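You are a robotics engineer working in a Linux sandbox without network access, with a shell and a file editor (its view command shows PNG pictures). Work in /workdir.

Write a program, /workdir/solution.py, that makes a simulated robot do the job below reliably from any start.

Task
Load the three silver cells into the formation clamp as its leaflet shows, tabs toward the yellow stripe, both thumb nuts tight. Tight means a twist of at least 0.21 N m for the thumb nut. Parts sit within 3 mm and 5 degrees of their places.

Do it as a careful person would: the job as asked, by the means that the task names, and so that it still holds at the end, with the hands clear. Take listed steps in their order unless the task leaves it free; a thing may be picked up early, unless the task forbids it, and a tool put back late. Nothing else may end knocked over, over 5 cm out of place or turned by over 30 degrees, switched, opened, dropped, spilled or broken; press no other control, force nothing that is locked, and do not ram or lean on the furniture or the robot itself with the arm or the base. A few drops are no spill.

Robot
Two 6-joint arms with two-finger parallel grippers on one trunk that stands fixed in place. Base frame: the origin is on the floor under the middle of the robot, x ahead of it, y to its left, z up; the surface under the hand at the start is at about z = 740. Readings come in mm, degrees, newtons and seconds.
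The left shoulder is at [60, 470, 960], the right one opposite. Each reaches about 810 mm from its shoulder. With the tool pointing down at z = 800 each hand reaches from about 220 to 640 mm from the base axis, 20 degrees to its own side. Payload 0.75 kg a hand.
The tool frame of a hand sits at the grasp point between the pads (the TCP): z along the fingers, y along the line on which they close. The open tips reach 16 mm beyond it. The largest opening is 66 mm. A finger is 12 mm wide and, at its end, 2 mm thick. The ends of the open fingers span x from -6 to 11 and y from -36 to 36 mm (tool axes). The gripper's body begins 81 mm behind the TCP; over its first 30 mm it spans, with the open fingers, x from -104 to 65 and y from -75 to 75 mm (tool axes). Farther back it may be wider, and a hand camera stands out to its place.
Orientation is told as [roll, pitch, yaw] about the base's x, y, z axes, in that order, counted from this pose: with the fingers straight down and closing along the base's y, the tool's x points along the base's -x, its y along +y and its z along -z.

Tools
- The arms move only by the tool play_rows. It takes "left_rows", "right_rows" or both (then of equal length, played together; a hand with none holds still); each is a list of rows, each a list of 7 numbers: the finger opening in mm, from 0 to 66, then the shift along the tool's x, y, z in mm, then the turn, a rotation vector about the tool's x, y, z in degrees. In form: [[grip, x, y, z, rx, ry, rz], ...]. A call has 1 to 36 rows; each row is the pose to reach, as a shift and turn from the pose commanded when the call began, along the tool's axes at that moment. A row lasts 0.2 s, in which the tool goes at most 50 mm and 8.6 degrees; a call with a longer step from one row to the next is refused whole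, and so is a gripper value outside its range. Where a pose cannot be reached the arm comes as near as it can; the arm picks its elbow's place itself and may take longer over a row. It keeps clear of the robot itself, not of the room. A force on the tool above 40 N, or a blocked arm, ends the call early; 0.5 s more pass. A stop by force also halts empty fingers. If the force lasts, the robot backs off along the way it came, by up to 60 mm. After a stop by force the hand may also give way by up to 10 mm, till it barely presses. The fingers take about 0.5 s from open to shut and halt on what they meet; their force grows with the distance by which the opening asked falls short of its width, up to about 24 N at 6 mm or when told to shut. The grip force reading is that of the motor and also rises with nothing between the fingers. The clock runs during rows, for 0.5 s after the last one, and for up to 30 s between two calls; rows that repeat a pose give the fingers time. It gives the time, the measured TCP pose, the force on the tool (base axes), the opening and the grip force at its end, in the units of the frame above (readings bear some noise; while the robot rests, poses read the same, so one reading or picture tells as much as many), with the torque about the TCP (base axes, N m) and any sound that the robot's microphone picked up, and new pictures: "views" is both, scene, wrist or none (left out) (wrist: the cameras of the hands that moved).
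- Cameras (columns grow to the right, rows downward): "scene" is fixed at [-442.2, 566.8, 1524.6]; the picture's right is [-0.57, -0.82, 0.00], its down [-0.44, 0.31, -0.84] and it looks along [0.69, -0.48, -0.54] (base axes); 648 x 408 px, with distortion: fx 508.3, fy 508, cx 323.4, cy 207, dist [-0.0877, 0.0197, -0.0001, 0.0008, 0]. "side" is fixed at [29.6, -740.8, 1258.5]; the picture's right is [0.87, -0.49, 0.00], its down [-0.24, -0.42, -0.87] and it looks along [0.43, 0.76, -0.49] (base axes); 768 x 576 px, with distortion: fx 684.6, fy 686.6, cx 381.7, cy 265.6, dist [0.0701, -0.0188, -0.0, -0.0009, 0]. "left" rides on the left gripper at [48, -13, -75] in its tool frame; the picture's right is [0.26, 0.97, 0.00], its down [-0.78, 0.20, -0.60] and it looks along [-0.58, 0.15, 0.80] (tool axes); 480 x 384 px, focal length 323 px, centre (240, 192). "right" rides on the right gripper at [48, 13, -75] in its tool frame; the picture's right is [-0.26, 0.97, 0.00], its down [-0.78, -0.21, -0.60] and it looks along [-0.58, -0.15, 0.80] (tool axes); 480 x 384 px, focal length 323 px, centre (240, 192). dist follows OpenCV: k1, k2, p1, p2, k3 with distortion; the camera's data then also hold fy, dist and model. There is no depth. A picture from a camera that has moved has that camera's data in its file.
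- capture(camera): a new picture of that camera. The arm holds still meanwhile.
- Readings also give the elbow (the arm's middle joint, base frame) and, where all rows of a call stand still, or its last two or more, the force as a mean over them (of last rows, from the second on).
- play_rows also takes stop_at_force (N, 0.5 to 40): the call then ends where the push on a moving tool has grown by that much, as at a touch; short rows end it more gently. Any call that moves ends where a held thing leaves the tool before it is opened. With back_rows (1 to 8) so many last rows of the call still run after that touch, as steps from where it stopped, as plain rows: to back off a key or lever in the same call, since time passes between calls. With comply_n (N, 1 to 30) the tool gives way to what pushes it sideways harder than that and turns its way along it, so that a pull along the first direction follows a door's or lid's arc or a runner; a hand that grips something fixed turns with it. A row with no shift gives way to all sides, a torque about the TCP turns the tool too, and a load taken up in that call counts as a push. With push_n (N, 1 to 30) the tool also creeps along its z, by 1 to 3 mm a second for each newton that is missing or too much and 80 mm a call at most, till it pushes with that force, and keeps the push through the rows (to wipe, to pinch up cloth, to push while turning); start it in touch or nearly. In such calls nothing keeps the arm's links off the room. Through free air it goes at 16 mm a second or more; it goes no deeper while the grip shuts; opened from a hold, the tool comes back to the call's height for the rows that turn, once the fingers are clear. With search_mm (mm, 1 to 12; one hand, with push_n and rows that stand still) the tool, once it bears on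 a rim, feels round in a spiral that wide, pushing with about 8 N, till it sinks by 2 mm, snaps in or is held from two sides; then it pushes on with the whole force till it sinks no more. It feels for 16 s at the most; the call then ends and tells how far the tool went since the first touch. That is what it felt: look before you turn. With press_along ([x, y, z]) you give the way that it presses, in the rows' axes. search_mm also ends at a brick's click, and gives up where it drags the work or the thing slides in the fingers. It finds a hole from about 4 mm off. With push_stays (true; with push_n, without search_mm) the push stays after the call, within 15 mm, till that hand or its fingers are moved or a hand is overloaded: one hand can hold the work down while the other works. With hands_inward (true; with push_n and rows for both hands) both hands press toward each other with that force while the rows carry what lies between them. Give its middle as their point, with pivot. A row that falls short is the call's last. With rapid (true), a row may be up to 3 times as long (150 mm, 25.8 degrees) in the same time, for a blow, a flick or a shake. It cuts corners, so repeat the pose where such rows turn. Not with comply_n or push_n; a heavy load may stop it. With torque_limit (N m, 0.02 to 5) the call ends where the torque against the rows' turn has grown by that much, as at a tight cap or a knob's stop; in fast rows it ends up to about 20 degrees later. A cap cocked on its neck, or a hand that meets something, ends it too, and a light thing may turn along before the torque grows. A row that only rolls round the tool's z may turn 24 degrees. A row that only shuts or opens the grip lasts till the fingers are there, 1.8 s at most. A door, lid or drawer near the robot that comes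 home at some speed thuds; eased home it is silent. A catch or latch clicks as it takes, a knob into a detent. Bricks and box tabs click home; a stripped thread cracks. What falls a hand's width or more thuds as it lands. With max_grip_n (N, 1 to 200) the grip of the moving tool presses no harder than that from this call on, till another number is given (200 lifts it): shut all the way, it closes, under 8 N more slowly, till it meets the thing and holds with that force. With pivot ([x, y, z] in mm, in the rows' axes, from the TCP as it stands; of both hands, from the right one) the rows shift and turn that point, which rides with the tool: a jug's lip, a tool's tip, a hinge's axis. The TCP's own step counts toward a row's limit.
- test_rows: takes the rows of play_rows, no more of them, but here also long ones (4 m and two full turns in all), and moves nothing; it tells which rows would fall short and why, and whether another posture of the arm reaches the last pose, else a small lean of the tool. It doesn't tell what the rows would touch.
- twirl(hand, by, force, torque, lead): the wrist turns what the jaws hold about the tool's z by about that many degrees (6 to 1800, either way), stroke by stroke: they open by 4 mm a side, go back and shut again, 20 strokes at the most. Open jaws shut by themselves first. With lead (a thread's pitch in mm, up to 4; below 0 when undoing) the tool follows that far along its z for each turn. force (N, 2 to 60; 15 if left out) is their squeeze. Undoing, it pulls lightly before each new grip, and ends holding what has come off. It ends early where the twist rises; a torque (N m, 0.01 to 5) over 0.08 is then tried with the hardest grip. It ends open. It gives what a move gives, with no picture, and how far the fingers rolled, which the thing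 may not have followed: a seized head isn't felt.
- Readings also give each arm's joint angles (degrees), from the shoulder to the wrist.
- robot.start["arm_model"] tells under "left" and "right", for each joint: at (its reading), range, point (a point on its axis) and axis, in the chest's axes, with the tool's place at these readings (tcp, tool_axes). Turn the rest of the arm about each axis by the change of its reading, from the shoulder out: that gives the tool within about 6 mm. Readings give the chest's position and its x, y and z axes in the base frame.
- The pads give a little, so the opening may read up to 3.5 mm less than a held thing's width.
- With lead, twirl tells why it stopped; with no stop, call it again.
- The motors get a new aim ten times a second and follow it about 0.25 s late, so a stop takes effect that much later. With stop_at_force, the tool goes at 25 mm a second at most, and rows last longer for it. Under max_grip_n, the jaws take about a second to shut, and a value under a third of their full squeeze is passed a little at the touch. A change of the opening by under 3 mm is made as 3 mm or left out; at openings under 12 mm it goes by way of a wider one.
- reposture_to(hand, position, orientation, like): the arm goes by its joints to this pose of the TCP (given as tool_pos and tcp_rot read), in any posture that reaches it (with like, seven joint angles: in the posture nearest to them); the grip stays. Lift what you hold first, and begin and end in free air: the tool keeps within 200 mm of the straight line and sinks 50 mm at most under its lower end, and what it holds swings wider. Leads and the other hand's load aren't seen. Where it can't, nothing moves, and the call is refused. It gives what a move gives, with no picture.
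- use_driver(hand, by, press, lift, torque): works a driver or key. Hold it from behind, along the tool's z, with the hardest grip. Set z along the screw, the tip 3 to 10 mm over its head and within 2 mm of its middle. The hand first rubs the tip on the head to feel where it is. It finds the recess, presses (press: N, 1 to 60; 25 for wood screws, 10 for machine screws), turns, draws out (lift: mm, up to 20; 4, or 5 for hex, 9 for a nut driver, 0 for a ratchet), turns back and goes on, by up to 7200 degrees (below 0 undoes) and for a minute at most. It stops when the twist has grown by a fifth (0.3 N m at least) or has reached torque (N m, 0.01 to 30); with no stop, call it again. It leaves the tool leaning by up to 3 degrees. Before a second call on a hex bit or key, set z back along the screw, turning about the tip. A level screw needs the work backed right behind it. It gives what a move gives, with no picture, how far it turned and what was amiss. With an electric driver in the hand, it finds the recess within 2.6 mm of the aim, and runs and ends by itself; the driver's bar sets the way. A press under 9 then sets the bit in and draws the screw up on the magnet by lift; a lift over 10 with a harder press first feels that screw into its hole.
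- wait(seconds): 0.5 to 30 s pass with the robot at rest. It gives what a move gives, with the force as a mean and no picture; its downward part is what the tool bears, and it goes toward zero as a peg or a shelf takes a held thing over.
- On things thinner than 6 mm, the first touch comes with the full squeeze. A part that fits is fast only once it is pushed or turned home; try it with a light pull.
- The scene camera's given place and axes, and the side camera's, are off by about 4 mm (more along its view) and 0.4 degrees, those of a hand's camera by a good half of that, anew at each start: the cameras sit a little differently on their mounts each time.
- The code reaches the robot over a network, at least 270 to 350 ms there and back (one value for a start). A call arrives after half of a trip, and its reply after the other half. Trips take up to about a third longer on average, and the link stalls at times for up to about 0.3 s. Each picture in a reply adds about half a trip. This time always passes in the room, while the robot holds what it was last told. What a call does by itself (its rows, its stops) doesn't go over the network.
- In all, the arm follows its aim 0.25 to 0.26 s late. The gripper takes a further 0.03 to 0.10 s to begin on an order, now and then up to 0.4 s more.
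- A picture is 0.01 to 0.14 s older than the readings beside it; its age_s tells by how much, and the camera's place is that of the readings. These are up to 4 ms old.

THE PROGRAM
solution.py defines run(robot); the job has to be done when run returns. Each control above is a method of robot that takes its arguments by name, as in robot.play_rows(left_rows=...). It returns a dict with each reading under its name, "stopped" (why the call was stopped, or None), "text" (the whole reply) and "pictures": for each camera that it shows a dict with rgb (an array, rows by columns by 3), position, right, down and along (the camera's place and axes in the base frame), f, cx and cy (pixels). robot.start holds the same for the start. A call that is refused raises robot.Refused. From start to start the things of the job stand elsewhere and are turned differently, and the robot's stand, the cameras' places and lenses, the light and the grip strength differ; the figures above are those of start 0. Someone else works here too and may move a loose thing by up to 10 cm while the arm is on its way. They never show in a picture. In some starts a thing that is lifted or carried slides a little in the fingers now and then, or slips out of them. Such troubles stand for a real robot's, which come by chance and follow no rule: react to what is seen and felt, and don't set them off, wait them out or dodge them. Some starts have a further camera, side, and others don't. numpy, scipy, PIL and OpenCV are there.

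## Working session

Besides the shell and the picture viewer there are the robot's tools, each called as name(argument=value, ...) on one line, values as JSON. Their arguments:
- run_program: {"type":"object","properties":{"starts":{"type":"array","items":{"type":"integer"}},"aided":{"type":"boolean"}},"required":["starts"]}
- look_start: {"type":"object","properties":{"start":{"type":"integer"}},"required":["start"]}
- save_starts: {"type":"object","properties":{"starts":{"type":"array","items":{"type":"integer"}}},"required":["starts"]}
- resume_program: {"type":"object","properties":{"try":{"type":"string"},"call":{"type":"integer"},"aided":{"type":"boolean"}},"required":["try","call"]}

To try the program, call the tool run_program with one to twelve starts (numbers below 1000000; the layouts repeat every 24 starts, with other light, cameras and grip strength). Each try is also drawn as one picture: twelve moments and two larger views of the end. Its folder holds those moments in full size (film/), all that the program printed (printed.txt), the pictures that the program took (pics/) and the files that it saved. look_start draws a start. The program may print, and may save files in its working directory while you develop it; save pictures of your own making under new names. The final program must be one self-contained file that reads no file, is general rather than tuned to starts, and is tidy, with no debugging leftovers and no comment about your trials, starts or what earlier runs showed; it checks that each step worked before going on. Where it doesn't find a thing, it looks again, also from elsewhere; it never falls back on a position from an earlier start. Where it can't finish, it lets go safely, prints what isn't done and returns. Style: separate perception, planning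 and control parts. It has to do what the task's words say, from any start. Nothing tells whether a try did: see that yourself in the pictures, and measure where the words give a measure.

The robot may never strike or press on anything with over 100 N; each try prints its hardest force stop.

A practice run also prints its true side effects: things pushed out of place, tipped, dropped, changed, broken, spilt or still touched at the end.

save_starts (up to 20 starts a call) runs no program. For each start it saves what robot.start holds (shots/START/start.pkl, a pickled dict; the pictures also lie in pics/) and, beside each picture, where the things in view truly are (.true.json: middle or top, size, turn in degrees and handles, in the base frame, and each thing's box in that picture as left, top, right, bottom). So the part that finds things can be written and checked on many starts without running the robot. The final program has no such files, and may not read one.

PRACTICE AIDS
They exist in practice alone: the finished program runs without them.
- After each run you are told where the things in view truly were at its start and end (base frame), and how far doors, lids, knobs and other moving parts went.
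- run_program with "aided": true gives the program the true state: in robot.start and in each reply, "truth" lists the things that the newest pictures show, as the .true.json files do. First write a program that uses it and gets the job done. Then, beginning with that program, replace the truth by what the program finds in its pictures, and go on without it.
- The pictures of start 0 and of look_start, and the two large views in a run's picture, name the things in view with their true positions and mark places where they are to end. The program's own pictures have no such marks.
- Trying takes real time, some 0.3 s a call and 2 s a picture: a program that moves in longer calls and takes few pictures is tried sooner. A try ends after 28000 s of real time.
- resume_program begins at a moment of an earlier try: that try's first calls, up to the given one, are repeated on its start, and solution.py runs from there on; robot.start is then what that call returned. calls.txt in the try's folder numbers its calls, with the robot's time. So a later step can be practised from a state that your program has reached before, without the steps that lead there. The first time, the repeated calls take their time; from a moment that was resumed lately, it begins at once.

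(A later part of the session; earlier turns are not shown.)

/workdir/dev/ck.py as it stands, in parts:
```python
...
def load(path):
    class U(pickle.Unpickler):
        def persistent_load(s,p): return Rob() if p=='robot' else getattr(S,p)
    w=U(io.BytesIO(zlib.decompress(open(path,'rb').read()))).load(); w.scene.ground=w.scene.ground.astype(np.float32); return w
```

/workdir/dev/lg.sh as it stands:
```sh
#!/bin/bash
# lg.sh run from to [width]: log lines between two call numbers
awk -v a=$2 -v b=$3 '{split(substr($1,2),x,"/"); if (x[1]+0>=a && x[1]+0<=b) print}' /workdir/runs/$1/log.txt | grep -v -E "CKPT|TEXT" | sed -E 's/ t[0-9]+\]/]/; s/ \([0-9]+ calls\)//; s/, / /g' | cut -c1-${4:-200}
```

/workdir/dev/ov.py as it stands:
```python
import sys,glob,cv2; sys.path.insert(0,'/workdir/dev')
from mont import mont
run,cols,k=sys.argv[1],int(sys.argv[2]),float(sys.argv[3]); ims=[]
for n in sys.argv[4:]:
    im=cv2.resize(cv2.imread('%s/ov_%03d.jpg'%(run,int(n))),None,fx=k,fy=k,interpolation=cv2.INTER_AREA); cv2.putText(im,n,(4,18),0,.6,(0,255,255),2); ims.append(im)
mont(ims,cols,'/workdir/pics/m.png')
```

View /workdir/pics/m.png

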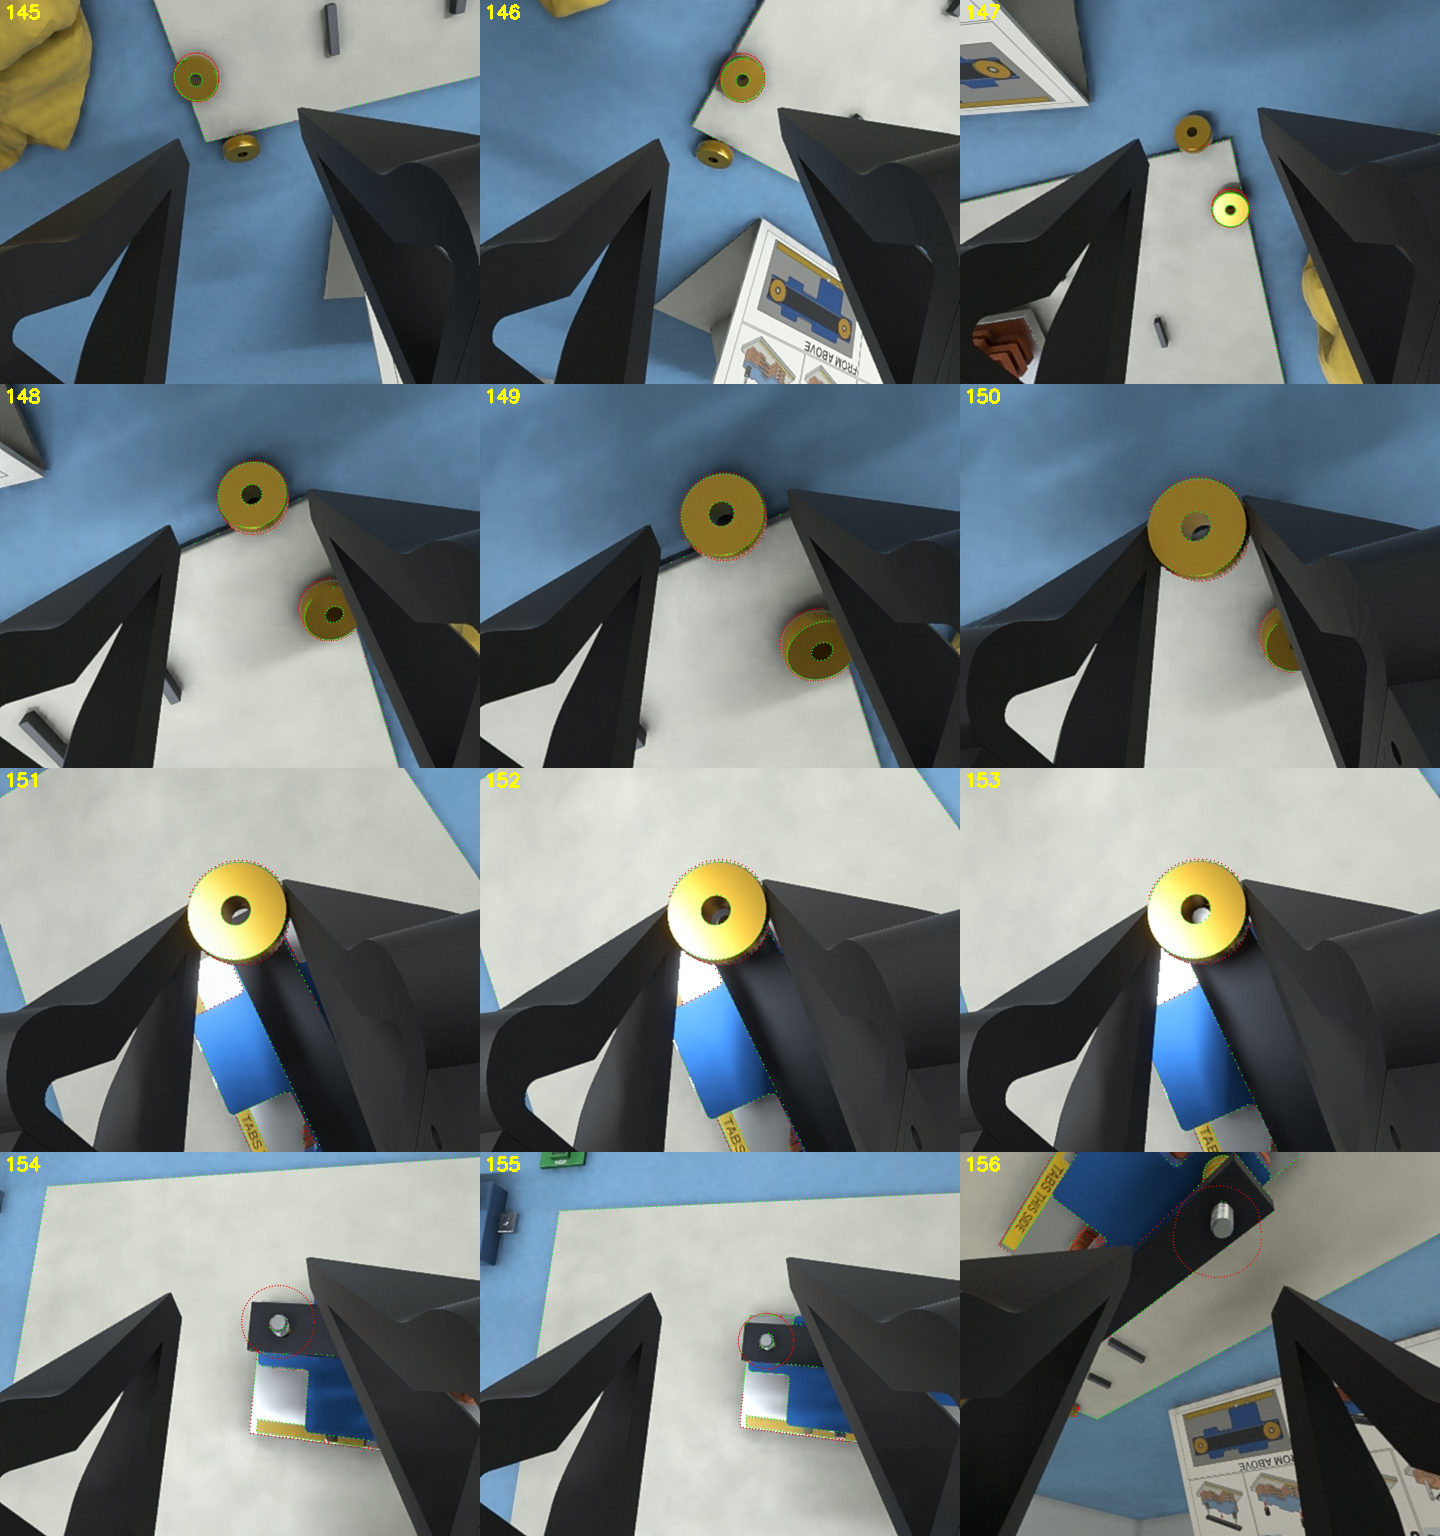

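```bash
cd /workdir && python3 - <<'E'
import pickle,numpy as np
np.set_printoptions(suppress=True,linewidth=200,precision=1)
L=pickle.load(open('runs/034_start56/calls.pkl','rb'))
print(L[0][2]['arm_model']['right']['range'])
for i in range(455,467):
    n,kw,r=L[i]
    if n=='play_rows': print(i,len(kw['right_rows']),np.array(kw['right_rows'][-1]),r['right_joint angles'],r['right_tool_pos'],r['right_gripper_width'],r['right_wrist_force'],r['stopped'])
E
dev/lg.sh 034_start58 330 440 230 | tail -75
```

```text
[[-175.0, 175.0], [-104.0, 70.0], [0.0, 0.0], [2.0, 178.0], [-175.0, 175.0], [-105.0, 126.0], [-175.0, 175.0]]
455 4 [ 0.   1.3  0.4  1.7  0.1  0.3 -0.2] [43.3, 46.3, 0.0, 66.4, 40.9, 36.3, 122.8] [479.0, 31.5, 863.7] 28.6 [-11.8, -10.2, 0.6] None
456 4 [ 0.   3.9  0.8 -1.1 -0.1  0.5  0.4] [43.3, 46.3, 0.0, 66.1, 42.2, 36.1, 122.1] [480.0, 33.8, 867.0] 28.6 [-5.8, -4.5, 2.1] None
457 24 [  0.  -11.2   0.    8.3   0.1  -0.7  -0.1] [43.3, 47.2, 0.0, 66.2, 42.2, 35.4, 121.3] [480.3, 33.4, 857.4] 28.6 [-6.7, -3.3, 3.7] None
459 34 [  0.   16.2  -8.4  -9.  -16.5  -9.3 -56.8] [50.1, 42.5, 0.0, 73.9, 1.4, 18.9, 106.2] [479.4, 34.3, 866.0] 14.3 [2.5, 2.1, -0.3] None
460 34 [   0.     0.2    0.2   -0.     0.2   -0.5 -101.2] [51.3, 42.3, 0.0, 74.0, -1.6, 18.7, 8.6] [471.5, 40.8, 867.3] 13.9 [0.8, 2.8, -1.2] None
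461 34 [   0.    -0.     0.2   -0.     0.4    0.4 -101.2] [52.1, 42.2, 0.0, 73.9, -2.9, 18.9, -91.3] [466.0, 46.0, 869.4] 13.6 [-6.8, -3.1, -0.1] None
462 34 [  0.   -2.9   6.7   9.1 -11.3  10.3 -66.7] [56.9, 45.1, 0.0, 68.5, -40.2, 29.7, -121.3] [473.1, 46.2, 870.6] 13.4 [-5.9, -9.0, 5.2] None
463 7 [ 0.   0.7 -1.9 -0.6 -9.3  0.8  9.5] [59.8, 49.1, 0.0, 60.8, -46.2, 42.1, -106.2] [472.9, 48.3, 871.8] 13.4 [-6.2, -9.5, 4.5] None
464 2 [ 0.   7.6 -3.9 -4.8  1.2  0.9  0.2] [59.9, 49.1, 0.0, 60.7, -46.1, 42.3, -106.2] [472.9, 48.3, 872.2] 13.4 [-8.8, -13.5, 1.2] None
465 3 [44.  0.  0.  0. -0.  0. -0.] [59.7, 49.2, 0.0, 60.6, -46.1, 42.5, -106.2] [474.5, 46.8, 871.6] 43.6 [-7.8, -14.5, 1.5] None
466 6 [ 44.   37.3  -2.9 -32.8   0.7   1.2   1. ] [59.5, 46.7, 0.0, 59.0, -43.3, 45.3, -110.0] [476.3, 45.2, 904.0] 43.6 [-1.5, -2.7, -5.7] None
[330/124] look r (-134 -303 202) corr -0.3 0.4 -0.4 boa 127/131 bas 43/103 bar 87/116 spr 65/68 spr 48/49 nut 35/37 | bas(-0.1 -0.3 -0.5 y-0.0 t0.1)
[332/125] look r (-219 -103 202) corr -0.4 -0.2 -0.2 boa 120/122 bas 262/371 car 71/71 car 79/83 cel 132/142 bar 63/95 spr 19/19 nut 13/19 | bas(-0.5 -0.3 -0.4 y-0.1 t0.0) car(-0.9 -0.4 39.2 y-0.0 t0.2) car(-1.3 0.4 14.8 y0.2 t0.3
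[334/126] look r (-47 -96 213) corr 0.1 -0.0 0.5 boa 85/86 bas 101/125 car 17/20 spr 67/68 nut 90/93 nut 52/68 | bas(-0.4 0.0 -0.5 y-0.1 t0.0)
[336/127] look r (-78 -331 203) corr -0.0 0.2 0.0 boa 85/90 nut 88/93 nut 93/93 | 
[338/128] look r (-118 -366 217) corr 0.1 -0.2 -0.1 boa 103/104 spr 68/68 nut 90/93 nut 93/93 | 
[340/129] look r (-238 -272 236) corr -1.1 -0.1 0.1 boa 115/117 bas 79/124 car 18/19 car 20/31 cel 21/40 spr 66/68 spr 68/68 nut 63/71 | bas(-0.3 0.1 -0.5 y-0.0 t0.1)
[343/130] look l (-118 364 199) corr 0.6 0.4 -0.4 boa 190/190 bas 81/144 car 43/47 car 1/36 cel 62/66 | bas(0.2 0.2 -0.5 y-0.3 t0.0) car(-0.7 0.1 39.2 y0.1 t0.2) cel(-1.8 0.2 47.5 y-0.1 t0.6)
[345/131] look l (-229 71 211) corr -0.6 0.6 0.3 boa 117/117 bas 40/104 bar 111/113 | bas(0.2 0.2 -0.5 y-0.3 t0.0)
[347/132] look l (-45 147 212) corr 0.1 0.0 -0.0 boa 76/76 bar 42/51 | 
[349/133] look l (-214 286 241) corr -0.0 -0.2 0.0 boa 70/70 | 
[349/133] discover 2.1s 
[352/134] look r (-97 -364 203) corr 0.3 0.3 -0.1 boa 129/131 bas 23/28 spr 68/68 spr 31/32 nut 92/93 nut 89/93 | 
[354/135] look r (-178 -159 203) corr 0.1 -0.2 0.1 boa 86/87 bas 61/98 car 23/24 spr 68/68 nut 88/93 nut 43/101 | bas(0.3 -0.0 -0.5 y-0.3 t0.0)
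[356/136] look r (-4 -157 212) corr -0.1 0.0 0.4 boa 63/66 bas 8/17 bar 28/37 spr 63/68 nut 67/74 nut 31/98 | 
[358/137] look r (-38 -389 202) corr 0.0 -0.3 0.1 boa 17/19 nut 86/93 | 
[360/138] look r (-78 -417 218) corr -0.1 -0.2 -0.0 nut 31/34 nut 90/93 | 
[362/139] look r (-198 -328 236) corr -0.1 0.0 -0.0 boa 20/20 spr 62/66 nut 18/21 | 
[364/140] look l (-74 303 200) corr -0.0 -0.4 -0.0 boa 133/137 bas 216/363 car 62/70 car 12/50 cel 87/98 bar 90/112 spr 28/28 spr 53/68 nut 44/56 | bas(0.1 -0.1 -0.5 y-0.2 t0.0) car(-0.6 -0.4 39.1 y0.0 t0.2) cel(-1.4 -0.2 47.4 y-0
[366/141] look l (-190 13 211) corr -0.4 -0.2 -0.0 boa 120/121 bas 181/291 car 66/69 car 49/53 cel 120/123 bar 79/87 nut 83/93 | bas(0.1 -0.4 -0.5 y-0.2 t0.0) car(-0.3 -0.3 39.2 y-0.2 t0.2) car(-0.6 0.4 14.7 y0.3 t0.4) cel(-1.5 0.
[368/142] look l (-23 102 208) corr -0.1 0.3 -0.0 boa 101/102 bas 45/49 car 16/17 | bas(-0.0 -0.7 -0.5 y-0.1 t0.0)
[370/143] look l (-174 229 241) corr 0.0 -0.4 -0.8 boa 134/136 bas 104/170 car 39/40 car 20/41 cel 74/80 bar 60/70 | bas(0.2 -0.6 -0.5 y-0.2 t0.1) car(-0.5 -0.7 39.2 y0.1 t0.2) cel(-1.6 -0.2 47.5 y-0.1 t0.6)
[370/143] discover 2.2s 
[373/144] look r (-109 -333 174) corr 0.1 0.3 -0.3 boa 106/109 bas 227/363 car 66/77 car 61/71 cel 105/125 bar 39/49 spr 68/68 spr 40/41 nut 72/75 nut 93/93 | bas(0.3 -0.8 -0.6 y-0.1 t0.0) car(-0.5 -0.9 39.1 y0.1 t0.2) car(-0.4 -0
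[375/145] look r (-194 -131 174) corr -0.1 -0.3 0.1 boa 110/113 bas 78/120 car 17/18 bar 35/35 spr 68/68 spr 68/68 nut 55/64 | bas(0.2 -0.5 -0.6 y-0.2 t0.0)
[377/146] look r (-20 -128 182) corr 0.0 0.1 0.3 boa 67/67 spr 59/68 nut 21/23 nut 72/101 | 
[379/147] look r (-53 -360 172) corr 0.3 -0.1 -0.1 boa 45/46 nut 47/47 nut 52/53 | 
[381/148] look r (-93 -391 188) corr -0.1 -0.4 0.1 boa 30/32 spr 68/68 | 
[383/149] look r (-214 -301 207) corr -0.7 -0.2 0.1 boa 95/98 spr 67/68 spr 38/38 nut 88/93 nut 92/93 | 
[386/150] look l (-91 335 170) corr 0.3 0.0 -0.1 boa 163/167 bas 198/365 car 59/72 car 9/51 cel 89/102 bar 54/63 spr 16/16 spr 51/68 | bas(0.3 -0.4 -0.6 y-0.2 t0.0) car(-0.8 -0.5 39.1 y0.2 t0.2) cel(-1.7 0.2 47.6 y-0.2 t0.5)
[388/151] look l (-206 41 181) corr -0.7 -0.3 0.3 boa 124/125 bas 155/272 car 61/69 car 17/45 cel 123/130 bar 89/96 | bas(0.2 -0.1 -0.6 y-0.1 t0.0) car(-0.4 -0.5 39.2 y0.0 t0.2) cel(-1.7 -0.1 47.6 y-0.1 t0.6)
[390/152] look l (-22 114 182) corr 0.2 -0.2 0.2 boa 82/82 bas 13/23 | 
[392/153] look l (-189 258 209) corr 0.0 -0.2 -0.0 boa 111/111 | 
[392/153] discover 2.0s 
[395/154] look r (-134 -302 202) corr -0.3 0.6 -0.3 boa 126/127 bas 33/92 bar 88/116 spr 68/68 spr 46/50 nut 28/32 | bas(0.1 -0.3 -0.6 y-0.0 t0.0)
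[397/155] look r (-218 -102 202) corr -0.6 -0.3 -0.3 boa 117/121 bas 257/375 car 70/71 car 75/83 cel 123/133 bar 73/94 spr 17/17 nut 17/23 | bas(-0.4 -0.1 -0.5 y0.0 t0.0) car(-0.8 -0.4 39.2 y0.0 t0.2) car(-1.1 0.5 14.6 y0.3 t0.4) 
[399/156] look r (-48 -96 212) corr 0.4 0.1 0.5 boa 84/86 bas 109/128 car 18/21 spr 67/68 nut 90/93 nut 50/69 | bas(-0.3 0.0 -0.6 y0.0 t0.1)
[401/157] look r (-77 -333 203) corr 0.1 0.1 0.1 boa 89/93 nut 92/93 nut 93/93 | 
[403/158] look r (-116 -363 217) corr 0.1 -0.2 -0.2 boa 107/108 spr 26/28 spr 66/68 nut 88/93 nut 93/93 | 
[405/159] look r (-239 -273 237) corr -1.0 -0.2 0.0 boa 113/115 bas 86/129 car 20/21 car 24/32 cel 28/42 spr 66/68 spr 64/68 nut 61/68 | bas(-0.3 0.1 -0.6 y0.0 t0.1) cel(-1.9 0.1 47.6 y-0.1 t0.6)
[408/160] look l (-119 364 200) corr 0.3 0.4 -0.3 boa 191/191 bas 96/149 car 43/48 car 1/36 cel 66/69 | bas(0.2 0.1 -0.6 y-0.3 t0.1) car(-0.7 -0.1 39.1 y-0.0 t0.3) cel(-1.8 0.2 47.6 y-0.1 t0.6)
[410/161] look l (-229 71 212) corr -0.4 0.6 0.3 boa 117/117 bas 42/106 bar 108/114 | bas(0.2 0.1 -0.6 y-0.3 t0.1)
[412/162] look l (-45 145 212) corr -0.0 0.0 -0.0 boa 75/76 bar 45/52 | 
[414/163] look l (-216 288 239) corr -0.4 0.2 0.0 boa 70/70 | 
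[414/163] discover 2.1s 
[417/164] look r (-98 -363 203) corr 0.3 0.1 0.1 boa 128/130 bas 23/27 spr 56/60 spr 33/33 nut 89/93 nut 93/93 | 
[419/165] look r (-177 -158 203) corr 0.2 -0.0 0.0 boa 86/87 bas 63/100 car 24/24 spr 68/68 nut 87/93 nut 49/100 | bas(0.2 -0.1 -0.6 y-0.2 t0.1)
[421/166] look r (-3 -158 211) corr 0.3 0.0 0.3 boa 65/67 bas 8/18 bar 28/37 spr 37/45 nut 64/71 nut 31/98 | 
[423/167] look r (-37 -389 203) corr 0.1 -0.3 0.1 boa 19/19 nut 86/93 | 
[425/168] look r (-77 -416 218) corr -0.1 -0.2 -0.0 nut 35/38 nut 92/93 | 
[427/169] look r (-198 -328 237) corr -0.1 0.1 -0.0 boa 20/20 spr 51/52 nut 22/25 | 
[429/170] look l (-75 304 198) corr -0.1 -0.7 -0.2 boa 122/127 bas 215/363 car 58/63 car 12/49 cel 90/98 bar 91/112 spr 27/27 spr 65/68 nut 36/46 | bas(-0.1 -0.2 -0.5 y-0.3 t0.0) car(-0.8 -0.6 39.2 y-0.0 t0.2) cel(-1.7 -0.2 47.6 y
[431/171] look l (-189 12 210) corr -0.2 -0.2 -0.3 boa 119/119 bas 186/294 car 65/69 car 49/52 cel 124/129 bar 78/86 nut 88/93 | bas(-0.0 -0.3 -0.5 y-0.2 t0.0) car(-0.5 -0.4 39.2 y-0.2 t0.2) car(-0.8 0.2 14.6 y0.3 t0.4) cel(-1.9 0
[433/172] look l (-24 100 207) corr -0.2 0.5 -0.1 boa 102/102 bas 51/56 | bas(-0.2 -0.7 -0.5 y-0.1 t0.0)
[435/173] look l (-176 231 240) corr 0.0 -0.2 -0.6 boa 136/137 bas 99/171 car 40/40 car 26/43 cel 68/81 bar 56/69 | bas(-0.0 -0.7 -0.5 y-0.2 t0.1) car(-0.7 -0.9 39.2 y0.1 t0.2) car(-0.7 -0.3 14.6 y0.2 t0.4) cel(-1.9 -0.3 47.6 y-0.
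[435/173] discover 2.1s 
[435/173] !!! SETBACK no plate was found within reach
[435/173] Traceback (most recent call last):
```

```bash
cd /workdir && grep -n "plan ===\|SETBACK" runs/034_start58/log.txt | tail -4 | cut -c1-220; dev/lg.sh 034_start58 262 312 230 | tail -42; python3 dev/ov.py runs/034_start58 3 0.5 101 102 103 104 105 106 107 108 109 110 125 141
```

```text
205:[193/68 t0] plan === cell right grip(0, -12.0, 2) lean 16 skew 0 cost 2.8 final True (-11.8 -176.6 6.7 y-0.0 t0.2) -> (0.1 -0.2 47.0 y0.1 t0.0) (0 calls)
232:[215/76 t0] plan === plate right grip(0, -72, 4.5) lean 28 skew 8 cost 24.8 final False (112.2 -0.5 0.1 y-0.1 t0.1) -> (-123.0 97.0 0.0 y0.0 t0.0) (0 calls)
245:[230/79 t530] !!! SETBACK something slipped out of the right hand
354:[435/173 t0] !!! SETBACK no plate was found within reach
[262/93] look l (-190 261 208) corr 0.0 -0.2 0.2 boa 111/111 | 
[262/93] discover 1.9s 
[265/94] look r (-135 -302 202) corr -0.3 0.4 -0.3 boa 127/129 bas 42/102 bar 86/116 spr 67/68 spr 53/55 nut 30/32 | bas(0.0 -0.2 -0.4 y-0.0 t0.1)
[267/95] look r (-218 -103 202) corr -0.9 -0.1 -0.2 boa 118/121 bas 258/371 car 71/71 car 77/83 cel 128/137 bar 58/96 spr 18/18 nut 12/18 | bas(-0.5 -0.2 -0.3 y-0.1 t0.1) car(-0.8 -0.4 39.3 y-0.1 t0.1) car(-1.3 0.3 14.9 y0.2 t0.2)
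[269/96] look r (-47 -95 212) corr -0.1 0.1 0.4 boa 84/86 bas 102/128 car 18/21 spr 66/68 nut 93/93 nut 53/69 | bas(-0.3 -0.1 -0.3 y-0.1 t0.0)
[271/97] look r (-79 -331 202) corr 0.1 0.3 0.2 boa 86/89 nut 88/93 nut 89/93 | 
[273/98] look r (-117 -365 218) corr 0.0 -0.3 0.1 boa 105/106 spr 16/22 spr 67/68 nut 92/93 nut 93/93 | 
[275/99] look r (-238 -273 236) corr -1.0 -0.1 0.0 boa 112/115 bas 86/126 car 17/19 car 23/32 cel 28/42 spr 68/68 spr 67/68 nut 62/68 | bas(-0.3 -0.0 -0.3 y-0.1 t0.1) cel(-1.2 0.1 47.3 y-0.4 t0.7)
[278/100] look l (-118 364 199) corr 0.8 0.2 -0.5 boa 189/189 bas 87/145 car 42/47 car 1/36 cel 60/67 | bas(0.2 0.1 -0.4 y-0.3 t0.1) car(-0.6 -0.1 39.2 y-0.0 t0.2) cel(-1.3 0.0 47.3 y-0.3 t0.6)
[280/101] look l (-232 71 212) corr -0.8 0.9 0.1 boa 118/118 bas 44/104 bar 111/116 | bas(-0.1 0.0 -0.4 y-0.3 t0.1)
[282/102] look l (-44 145 212) corr -0.1 -0.2 0.1 boa 76/76 bar 44/52 | 
[284/103] look l (-216 289 239) corr -0.3 -0.1 -0.0 boa 70/70 | 
[284/103] discover 1.9s 
[287/104] look r (-97 -363 203) corr 0.3 0.2 0.1 boa 128/131 bas 23/27 spr 65/68 spr 31/33 nut 89/93 nut 93/93 | 
[289/105] look r (-178 -158 203) corr -0.1 -0.3 -0.0 boa 86/87 bas 63/100 car 21/24 spr 68/68 nut 87/93 nut 45/102 | bas(0.1 -0.2 -0.4 y-0.2 t0.1)
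[291/106] look r (-3 -158 213) corr -0.1 -0.1 0.3 boa 66/68 bas 6/16 bar 27/36 spr 54/68 nut 69/75 nut 34/99 | 
[293/107] look r (-40 -389 203) corr 0.0 -0.3 0.2 boa 18/19 nut 90/93 | 
[295/108] look r (-76 -417 216) corr 0.2 -0.1 0.0 nut 35/40 nut 91/93 | 
[297/109] look r (-198 -327 237) corr -0.4 -0.2 -0.1 boa 20/20 spr 63/65 nut 18/22 | 
[299/110] look l (-76 303 199) corr 0.0 -0.6 0.0 boa 127/129 bas 205/361 car 54/62 car 14/49 cel 92/99 bar 91/112 spr 27/27 spr 56/68 nut 38/50 | bas(0.1 -0.2 -0.4 y-0.2 t0.0) car(-0.7 -0.5 39.2 y0.1 t0.1) cel(-1.4 -0.5 47.3 y-0.2
[301/111] look l (-189 13 210) corr -0.3 0.1 -0.0 boa 118/118 bas 182/293 car 67/69 car 48/53 cel 124/129 bar 78/86 nut 86/93 | bas(0.1 -0.4 -0.4 y-0.2 t0.1) car(-0.4 -0.3 39.2 y-0.1 t0.1) car(-0.7 0.2 14.8 y0.3 t0.3) cel(-1.4 0.1
[303/112] look l (-23 101 208) corr -0.0 0.6 -0.2 boa 101/101 bas 46/50 car 16/17 | bas(-0.0 -0.7 -0.4 y-0.1 t0.1)
[305/113] look l (-176 230 240) corr 0.3 -0.2 -0.6 boa 138/139 bas 109/176 car 42/42 car 27/45 cel 83/91 bar 57/67 | bas(0.2 -0.6 -0.4 y-0.2 t0.1) car(-0.6 -0.9 39.2 y0.1 t0.1) car(-0.6 -0.1 14.8 y0.3 t0.3) cel(-1.5 -0.4 47.3 y-0.
[305/113] discover 2.1s 
[308/114] look r (-109 -334 173) corr 0.2 0.1 -0.3 boa 103/109 bas 229/360 car 66/77 car 59/67 cel 84/107 bar 35/45 spr 64/68 spr 42/42 nut 65/65 nut 91/93 | bas(0.3 -0.7 -0.5 y-0.1 t0.1) car(-0.5 -1.0 39.2 y0.1 t0.1) car(-0.5 -0.
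[310/115] look r (-196 -130 172) corr -0.3 -0.2 0.3 boa 110/112 bas 83/123 car 17/19 bar 34/34 spr 68/68 spr 68/68 nut 46/49 | bas(0.2 -0.4 -0.5 y-0.2 t0.0)
[312/116] look r (-19 -129 183) corr 0.1 0.0 0.7 boa 66/67 spr 65/68 nut 22/25 nut 71/101 | 
```

View /workdir/pics/m.png

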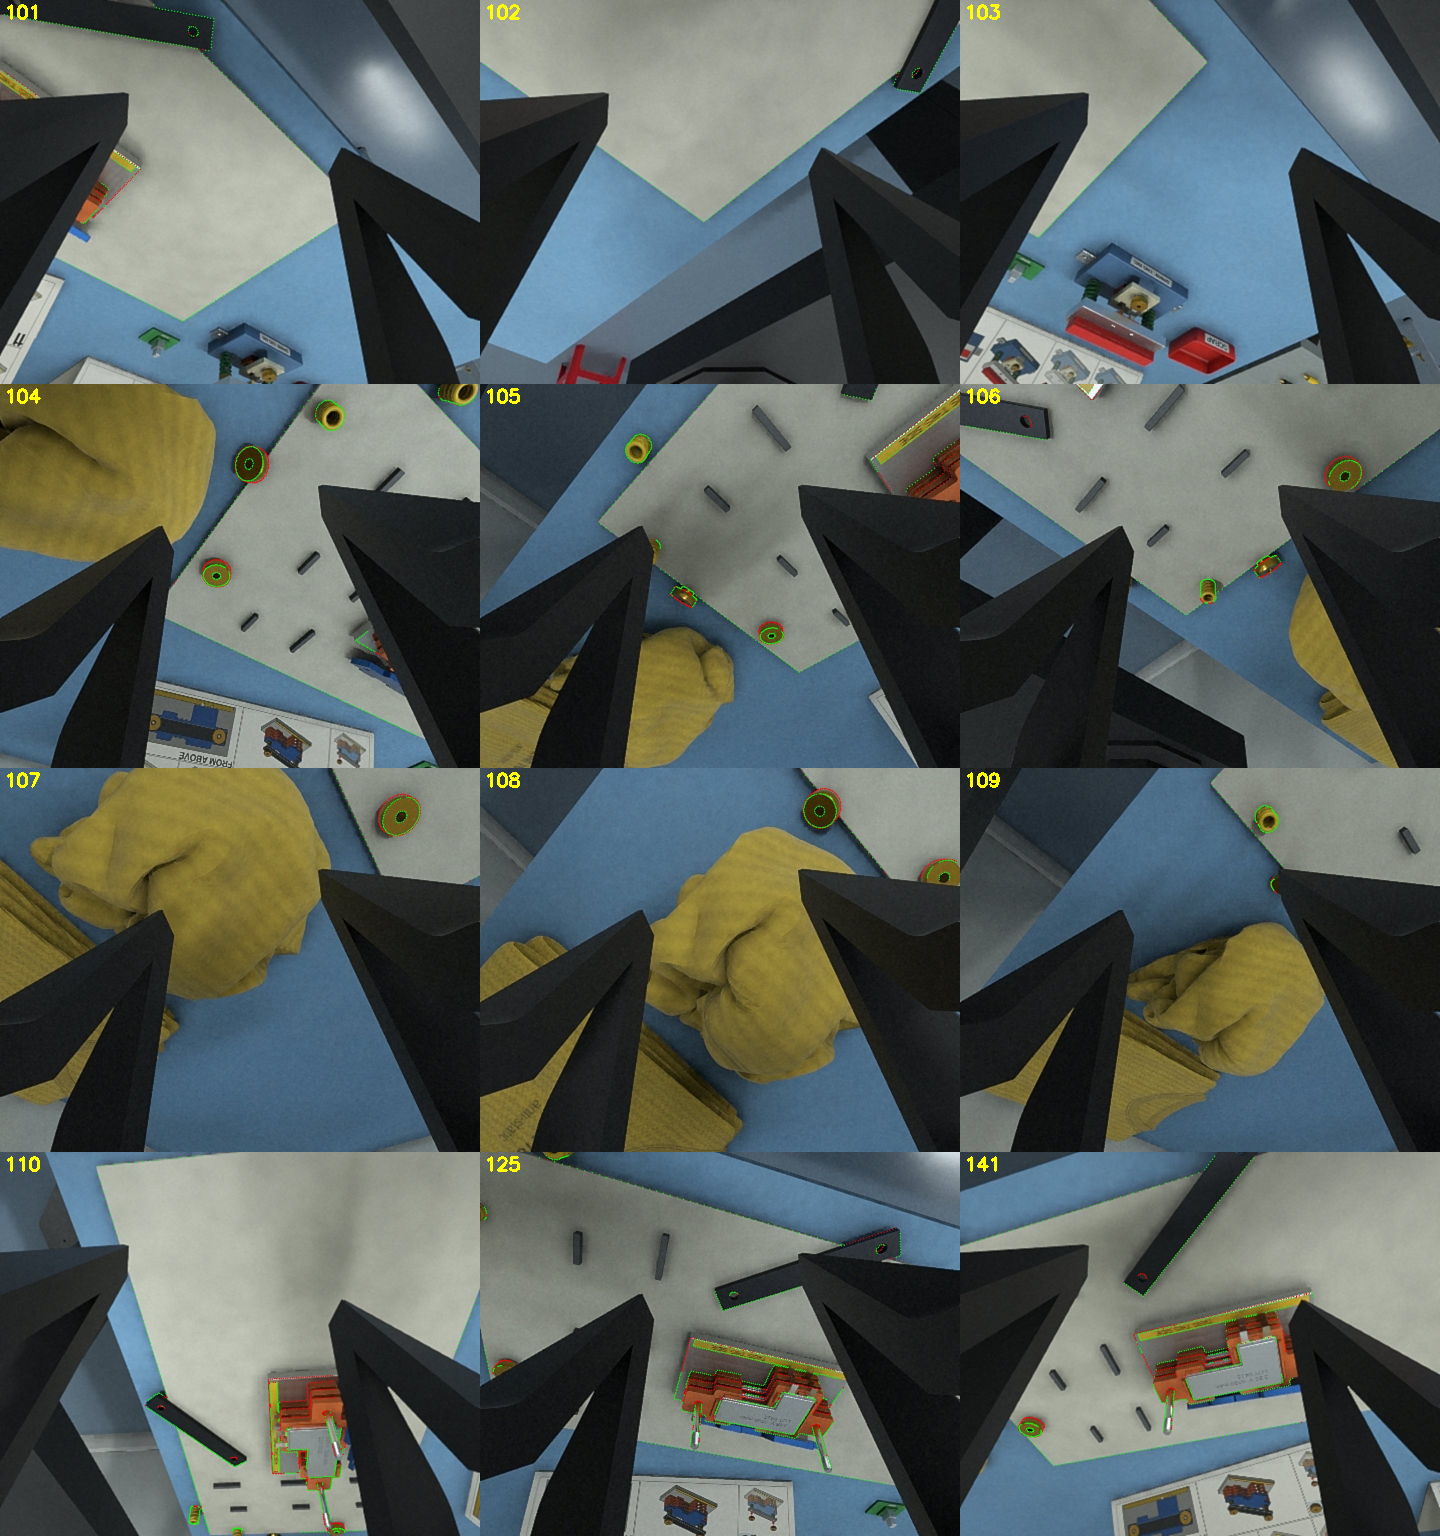

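```bash
cd /workdir && dev/lg.sh 034_start58 215 240 230; python3 - <<'E'
import pickle,numpy as np
np.set_printoptions(suppress=True,linewidth=200,precision=1)
L=pickle.load(open('runs/034_start58/calls.pkl','rb'))
for i in range(224,233):
    n,kw,r=L[i]
    if n=='play_rows' and 'right_rows' in kw: print(i,len(kw['right_rows']),np.array(kw['right_rows'][-1]),r['right_tool_pos'],r['right_gripper_width'],r['right_wrist_force'],r['stopped'],[l for l in r['text'].split('\n') if 'sound' in l])
E
python3 dev/ov.py runs/034_start58 3 0.5 77 78 79 80 81 82 83 84; grep -h "=== plate" runs/03[34]_*/log.txt | cut -c1-170
```

```text
[215/76] look r (-1 -14 69) corr 0.3 0.3 1.4 bas 141/174 car 76/79 cel 85/97 pla 33/35 | bas(0.1 -0.2 -0.4 y-0.0 t0.1) car(0.5 -0.7 39.3 y0.0 t0.1)
[215/76] plan === plate right grip(0 -72 4.5) lean 28 skew 8 cost 24.8 final False (112.2 -0.5 0.1 y-0.1 t0.1) -> (-123.0 97.0 0.0 y0.0 t0.0)
[217/77] look r (115 -74 48) corr -0.1 -0.0 -0.2 bas 17/30 car 2/20 pla 104/104 | 
[218/77] glide [1.4 -0.4 1.6] [0.0 -0.3 -0.0]
[219/78] look r (113 -72 18) corr 0.0 -0.0 -0.1 pla 79/86 | 
[220/78] align True [-0.7 -0.5 -1.6] [0.2 0.3 -0.0]
[221/78] glide [-0.1 0.6 1.3] [0.2 -0.1 0.2]
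[225/78] sink [0.1 0.8 1.3] [0.5 -0.3 -0.1] z=3.3 F=[-0.3 -1.2 7.2]
[227/78] set_grip (0 200) -> 31.7 f=25.8
[228/78] glide [-3.9 -2.0 -10.6] [-0.7 1.0 0.3]
[229/79]   held 58/65 change [-1.0 0.0 1.7] [0.2 -2.4 0.3] open 31.7
[229/79] look r (108 -72 21) corr -0.0 -0.4 0.2 bas 16/19 car 1/16 pla 58/65 | pla(117.1 -4.0 14.4 y-8.2 t2.8)
[230/79] STOPPED play_rows stopped in row 10 (right hand): the held thing left the tool; the commanded pose is now the measured one
[230/79] !!! SETBACK something slipped out of the right hand
[231/79] set_grip (np.float64(48.4),) -> 48.5 f=0.1
[232/79] glide [0.4 -0.3 -3.0] [-0.3 0.1 -0.1]
[233/80] look r (-46 -3 175) corr -0.1 0.1 0.6 boa 27/27 bas 177/289 car 57/73 car 18/18 cel 69/81 bar 114/130 | bas(0.4 -0.4 -0.4 y-0.2 t0.0) car(-0.2 -0.6 39.3 y-0.0 t0.1) cel(-0.8 0.0 46.4 y0.1 t1.5)
[233/80] discover 1.4s 
[233/80] recover !!! recovered
[236/81] look l (-64 140 139) corr 0.8 -0.7 0.5 boa 114/120 bas 247/375 car 60/67 car 35/58 cel 103/108 bar 42/52 spr 65/68 spr 64/68 nut 67/73 nut 68/86 | bas(0.4 -0.1 -0.4 y-0.2 t0.1) car(-0.3 -0.5 39.2 y-0.1 t0.1) car(-0.1 0.2 
[238/82] look l (-111 104 135) corr 0.6 -0.6 -0.6 boa 84/84 bas 256/385 car 69/72 car 56/77 cel 96/116 bar 24/24 nut 85/93 | bas(0.5 -0.1 -0.3 y-0.1 t0.1) car(-0.3 -0.4 39.3 y-0.1 t0.1) car(-0.5 0.1 14.8 y0.1 t0.1) cel(-0.6 -0.4 4
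[240/83] look l (-119 46 141) corr 0.4 -0.0 -0.2 boa 58/58 bas 164/254 car 53/58 car 26/36 cel 113/116 | bas(0.6 -0.2 -0.3 y-0.1 t0.1) car(-0.2 -0.4 39.3 y-0.1 t0.1) car(-0.4 -0.1 14.9 y0.0 t0.2) cel(-0.7 -0.1 47.0 y-0.3 t0.7)
[240/83] discover 1.5s 
224 4 [48.4 -1.5  0.2  1.1  0.  -0.2  0.1] [599.3, -113.6, 769.2] 47.8 [13.1, 4.3, 8.1] None []
225 4 [48.4 -1.3  0.   1.   0.  -0.3 -0.5] [599.3, -113.6, 769.2] 47.8 [-0.3, -1.2, 7.2] None []
226 2 [48.4  6.2 -0.3 -4.6 -0.   1.   0.4] [598.6, -113.3, 769.4] 47.6 [-7.9, -4.1, 4.3] None []
227 4 [ 0.  0. -0. -0. -0. -0. -0.] [598.8, -112.9, 769.1] 31.7 [12.6, 4.3, 2.8] None []
228 6 [  0.   26.    0.9 -37.2  -0.9   1.1  -0.6] [594.8, -114.5, 786.7] 31.7 [9.1, 3.4, -7.7] None []
230 17 [   0.    34.8 -247.8   47.7    5.2   -2.8   -4.9] [441.5, -45.0, 897.6] 0.0 [-3.8, -3.5, -0.6] stopped in row 10 (right hand): the held thing left the tool; the commanded pose is now the measured one []
231 3 [48.4 -0.   0.   0.  -0.  -0.   0. ] [441.8, -45.2, 897.5] 48.5 [0.4, 0.7, 0.0] None []
232 8 [ 48.4  28.9  -1.8 -45.3  -0.3   0.5  -0.5] [441.2, -45.2, 939.7] 48.5 [0.3, -0.5, -6.2] None []
[304/100 t0] plan === plate right grip(-37, 30, 4.5) lean 16 skew 0 cost 4.7 final True (153.4 -23.7 0.2 y2.5 t0.1) -> (-0.3 -0.3 51.5 y0.1 t0.0) (0 calls)
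[202/71 t0] plan === plate left grip(0, -12.0, 4.5) lean 24 skew 0 cost 10.9 final False (87.4 50.8 -0.1 y-177.6 t0.1) -> (-95.0 251.0 0.0 y90.0 t0.0) (0 calls)
[226/76 t0] plan === plate left grip(-37, 30, 4.5) lean 12 skew 0 cost 3.5 final True (-91.8 250.0 -0.5 y90.2 t0.9) -> (-0.8 -0.3 51.5 y0.1 t0.0) (0 calls)
[234/85 t0] plan === plate right grip(0, -12.0, 4.5) lean 32 skew 0 cost 7.6 final True (111.2 0.1 0.2 y-0.0 t0.1) -> (-0.7 -0.3 51.5 y0.1 t0.0) (0 calls)
[275/89 t0] plan === plate right grip(0, -12.0, 4.5) lean 36 skew 9 cost 17.7 final False (128.6 22.2 0.2 y-178.3 t0.2) -> (-109.0 -267.0 0.0 y90.0 t0.0) (0 calls)
[299/94 t0] plan === plate right grip(0, -12.0, 4.5) lean 0 skew 0 cost 0.0 final True (-106.7 -267.1 -0.1 y89.5 t0.5) -> (-0.7 -0.4 51.5 y0.0 t0.0) (0 calls)
[267/84 t0] plan === plate right grip(0, -72, 4.5) lean 28 skew 16 cost 25.0 final False (111.6 0.2 0.3 y-0.1 t0.1) -> (-123.0 -253.0 0.0 y90.0 t0.0) (0 calls)
[291/89 t0] plan === plate right grip(0, -12.0, 4.5) lean 8 skew 0 cost 0.6 final True (-124.6 -252.7 -0.4 y89.5 t0.2) -> (-0.5 0.0 51.5 y0.1 t0.0) (0 calls)
[289/104 t0] plan === plate right grip(0, -72, 4.5) lean 32 skew 8 cost 25.2 final False (111.9 -0.3 0.2 y-0.1 t0.1) -> (-151.0 139.0 0.0 y0.0 t0.0) (0 calls)
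[311/109 t0] plan === plate right grip(0, -12.0, 4.5) lean 20 skew 0 cost 3.6 final True (-149.5 138.7 -0.4 y-0.2 t0.8) -> (0.6 -1.3 51.5 y-0.4 t0.0) (0 calls)
[252/88 t0] plan === plate right grip(0, -12.0, 4.5) lean 44 skew 9 cost 21.1 final True (111.5 0.2 0.2 y-0.1 t0.1) -> (-0.2 -0.0 51.5 y0.0 t0.0) (0 calls)
[273/96 t0] plan === plate right grip(-37, 30, 4.5) lean 12 skew 0 cost 5.6 final True (112.3 -0.3 0.4 y0.1 t0.3) -> (0.0 0.3 51.5 y-0.1 t0.0) (0 calls)
[206/72 t0] plan === plate right grip(0, -72, 4.5) lean 32 skew 8 cost 28.8 final False (112.2 0.1 0.1 y0.1 t0.1) -> (-39.0 153.0 0.0 y-60.0 t0.0) (0 calls)
[228/76 t0] plan === plate right grip(0, -12.0, 4.5) lean 20 skew 4 cost 9.0 final True (64.7 -69.0 10.6 y-35.8 t9.7) -> (0.0 0.5 51.5 y-0.0 t0.0) (0 calls)
[306/104 t0] plan === plate right grip(-37, 30, 4.5) lean 12 skew 0 cost 4.4 final True (112.3 -0.4 0.3 y0.0 t0.3) -> (-0.1 0.3 51.5 y-0.2 t0.0) (0 calls)
[337/114 t0] plan === plate right grip(-37, 30, 4.5) lean 12 skew 0 cost 5.2 final True (111.8 -1.2 0.0 y-0.1 t0.0) -> (-0.3 0.1 51.5 y-0.1 t0.0) (7 calls)
[205/70 t0] plan === plate right grip(0, -12.0, 4.5) lean 40 skew 9 cost 17.9 final True (112.0 -0.3 0.2 y-0.1 t0.1) -> (-0.0 -0.4 51.5 y0.1 t0.0) (0 calls)
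[268/87 t0] plan === plate right grip(0, -12.0, 4.5) lean 36 skew 16 cost 25.3 final True (111.5 0.1 0.4 y-0.2 t0.2) -> (-0.4 0.0 51.5 y0.0 t0.0) (0 calls)
[296/98 t0] plan === plate right grip(-37, 30, 4.5) lean 16 skew 0 cost 6.8 final True (112.1 -1.0 0.3 y0.0 t0.3) -> (-0.3 -0.6 51.5 y-0.1 t0.0) (0 calls)
[285/103 t0] plan === plate right grip(0, -72, 4.5) lean 36 skew 8 cost 26.1 final False (111.6 -0.2 0.5 y-0.1 t0.1) -> (-109.0 -15.0 0.0 y0.0 t0.0) (0 calls)
[308/108 t0] plan === plate right grip(0, -12.0, 4.5) lean 20 skew 0 cost 2.8 final True (-106.8 -13.3 -0.8 y-0.6 t1.2) -> (0.3 -0.2 51.5 y0.3 t0.0) (0 calls)
[267/87 t0] plan === plate right grip(0, -12.0, 4.5) lean 32 skew 8 cost 10.7 final True (112.0 -0.2 0.1 y-0.0 t0.1) -> (-0.3 -0.3 51.5 y0.1 t0.0) (0 calls)
[233/81 t0] plan === plate right grip(0, -12.0, 4.5) lean 36 skew 16 cost 19.6 final True (111.6 0.2 0.2 y0.1 t0.0) -> (0.0 0.1 51.5 y0.0 t0.0) (0 calls)
[273/94 t0] plan === plate right grip(0, -12.0, 4.5) lean 16 skew 0 cost 3.7 final True (112.4 -0.6 -0.0 y0.0 t0.1) -> (-0.0 -0.0 51.5 y0.0 t0.0) (6 calls)
[277/95 t0] plan === plate right grip(0, -12.0, 4.5) lean 32 skew 8 cost 10.9 final True (111.7 0.3 0.3 y-0.1 t0.2) -> (-0.3 0.2 51.5 y-0.0 t0.0) (0 calls)
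[282/99 t0] plan === plate right grip(0, -72, 4.5) lean 32 skew 8 cost 24.7 final False (111.7 0.2 0.3 y-0.1 t0.1) -> (-95.0 -281.0 0.0 y120.0 t0.0) (0 calls)
[306/104 t0] plan === plate right grip(0, -12.0, 4.5) lean 16 skew 0 cost 3.4 final True (-91.8 -279.6 -0.3 y120.0 t0.4) -> (-0.3 0.0 51.5 y-0.1 t0.0) (0 calls)
[290/96 t0] plan === plate right grip(0, -12.0, 4.5) lean 36 skew 16 cost 25.5 final True (111.4 -0.1 0.2 y-0.1 t0.3) -> (-0.4 -0.1 51.5 y0.1 t0.0) (0 calls)
[215/76 t0] plan === plate right grip(0, -72, 4.5) lean 28 skew 8 cost 24.8 final False (112.2 -0.5 0.1 y-0.1 t0.1) -> (-123.0 97.0 0.0 y0.0 t0.0) (0 calls)
[210/77 t0] plan === plate right grip(0, -12.0, 4.5) lean 36 skew 16 cost 19.2 final True (111.8 0.1 0.2 y0.1 t0.1) -> (-0.0 -0.1 51.5 y-0.1 t0.0) (0 calls)
```

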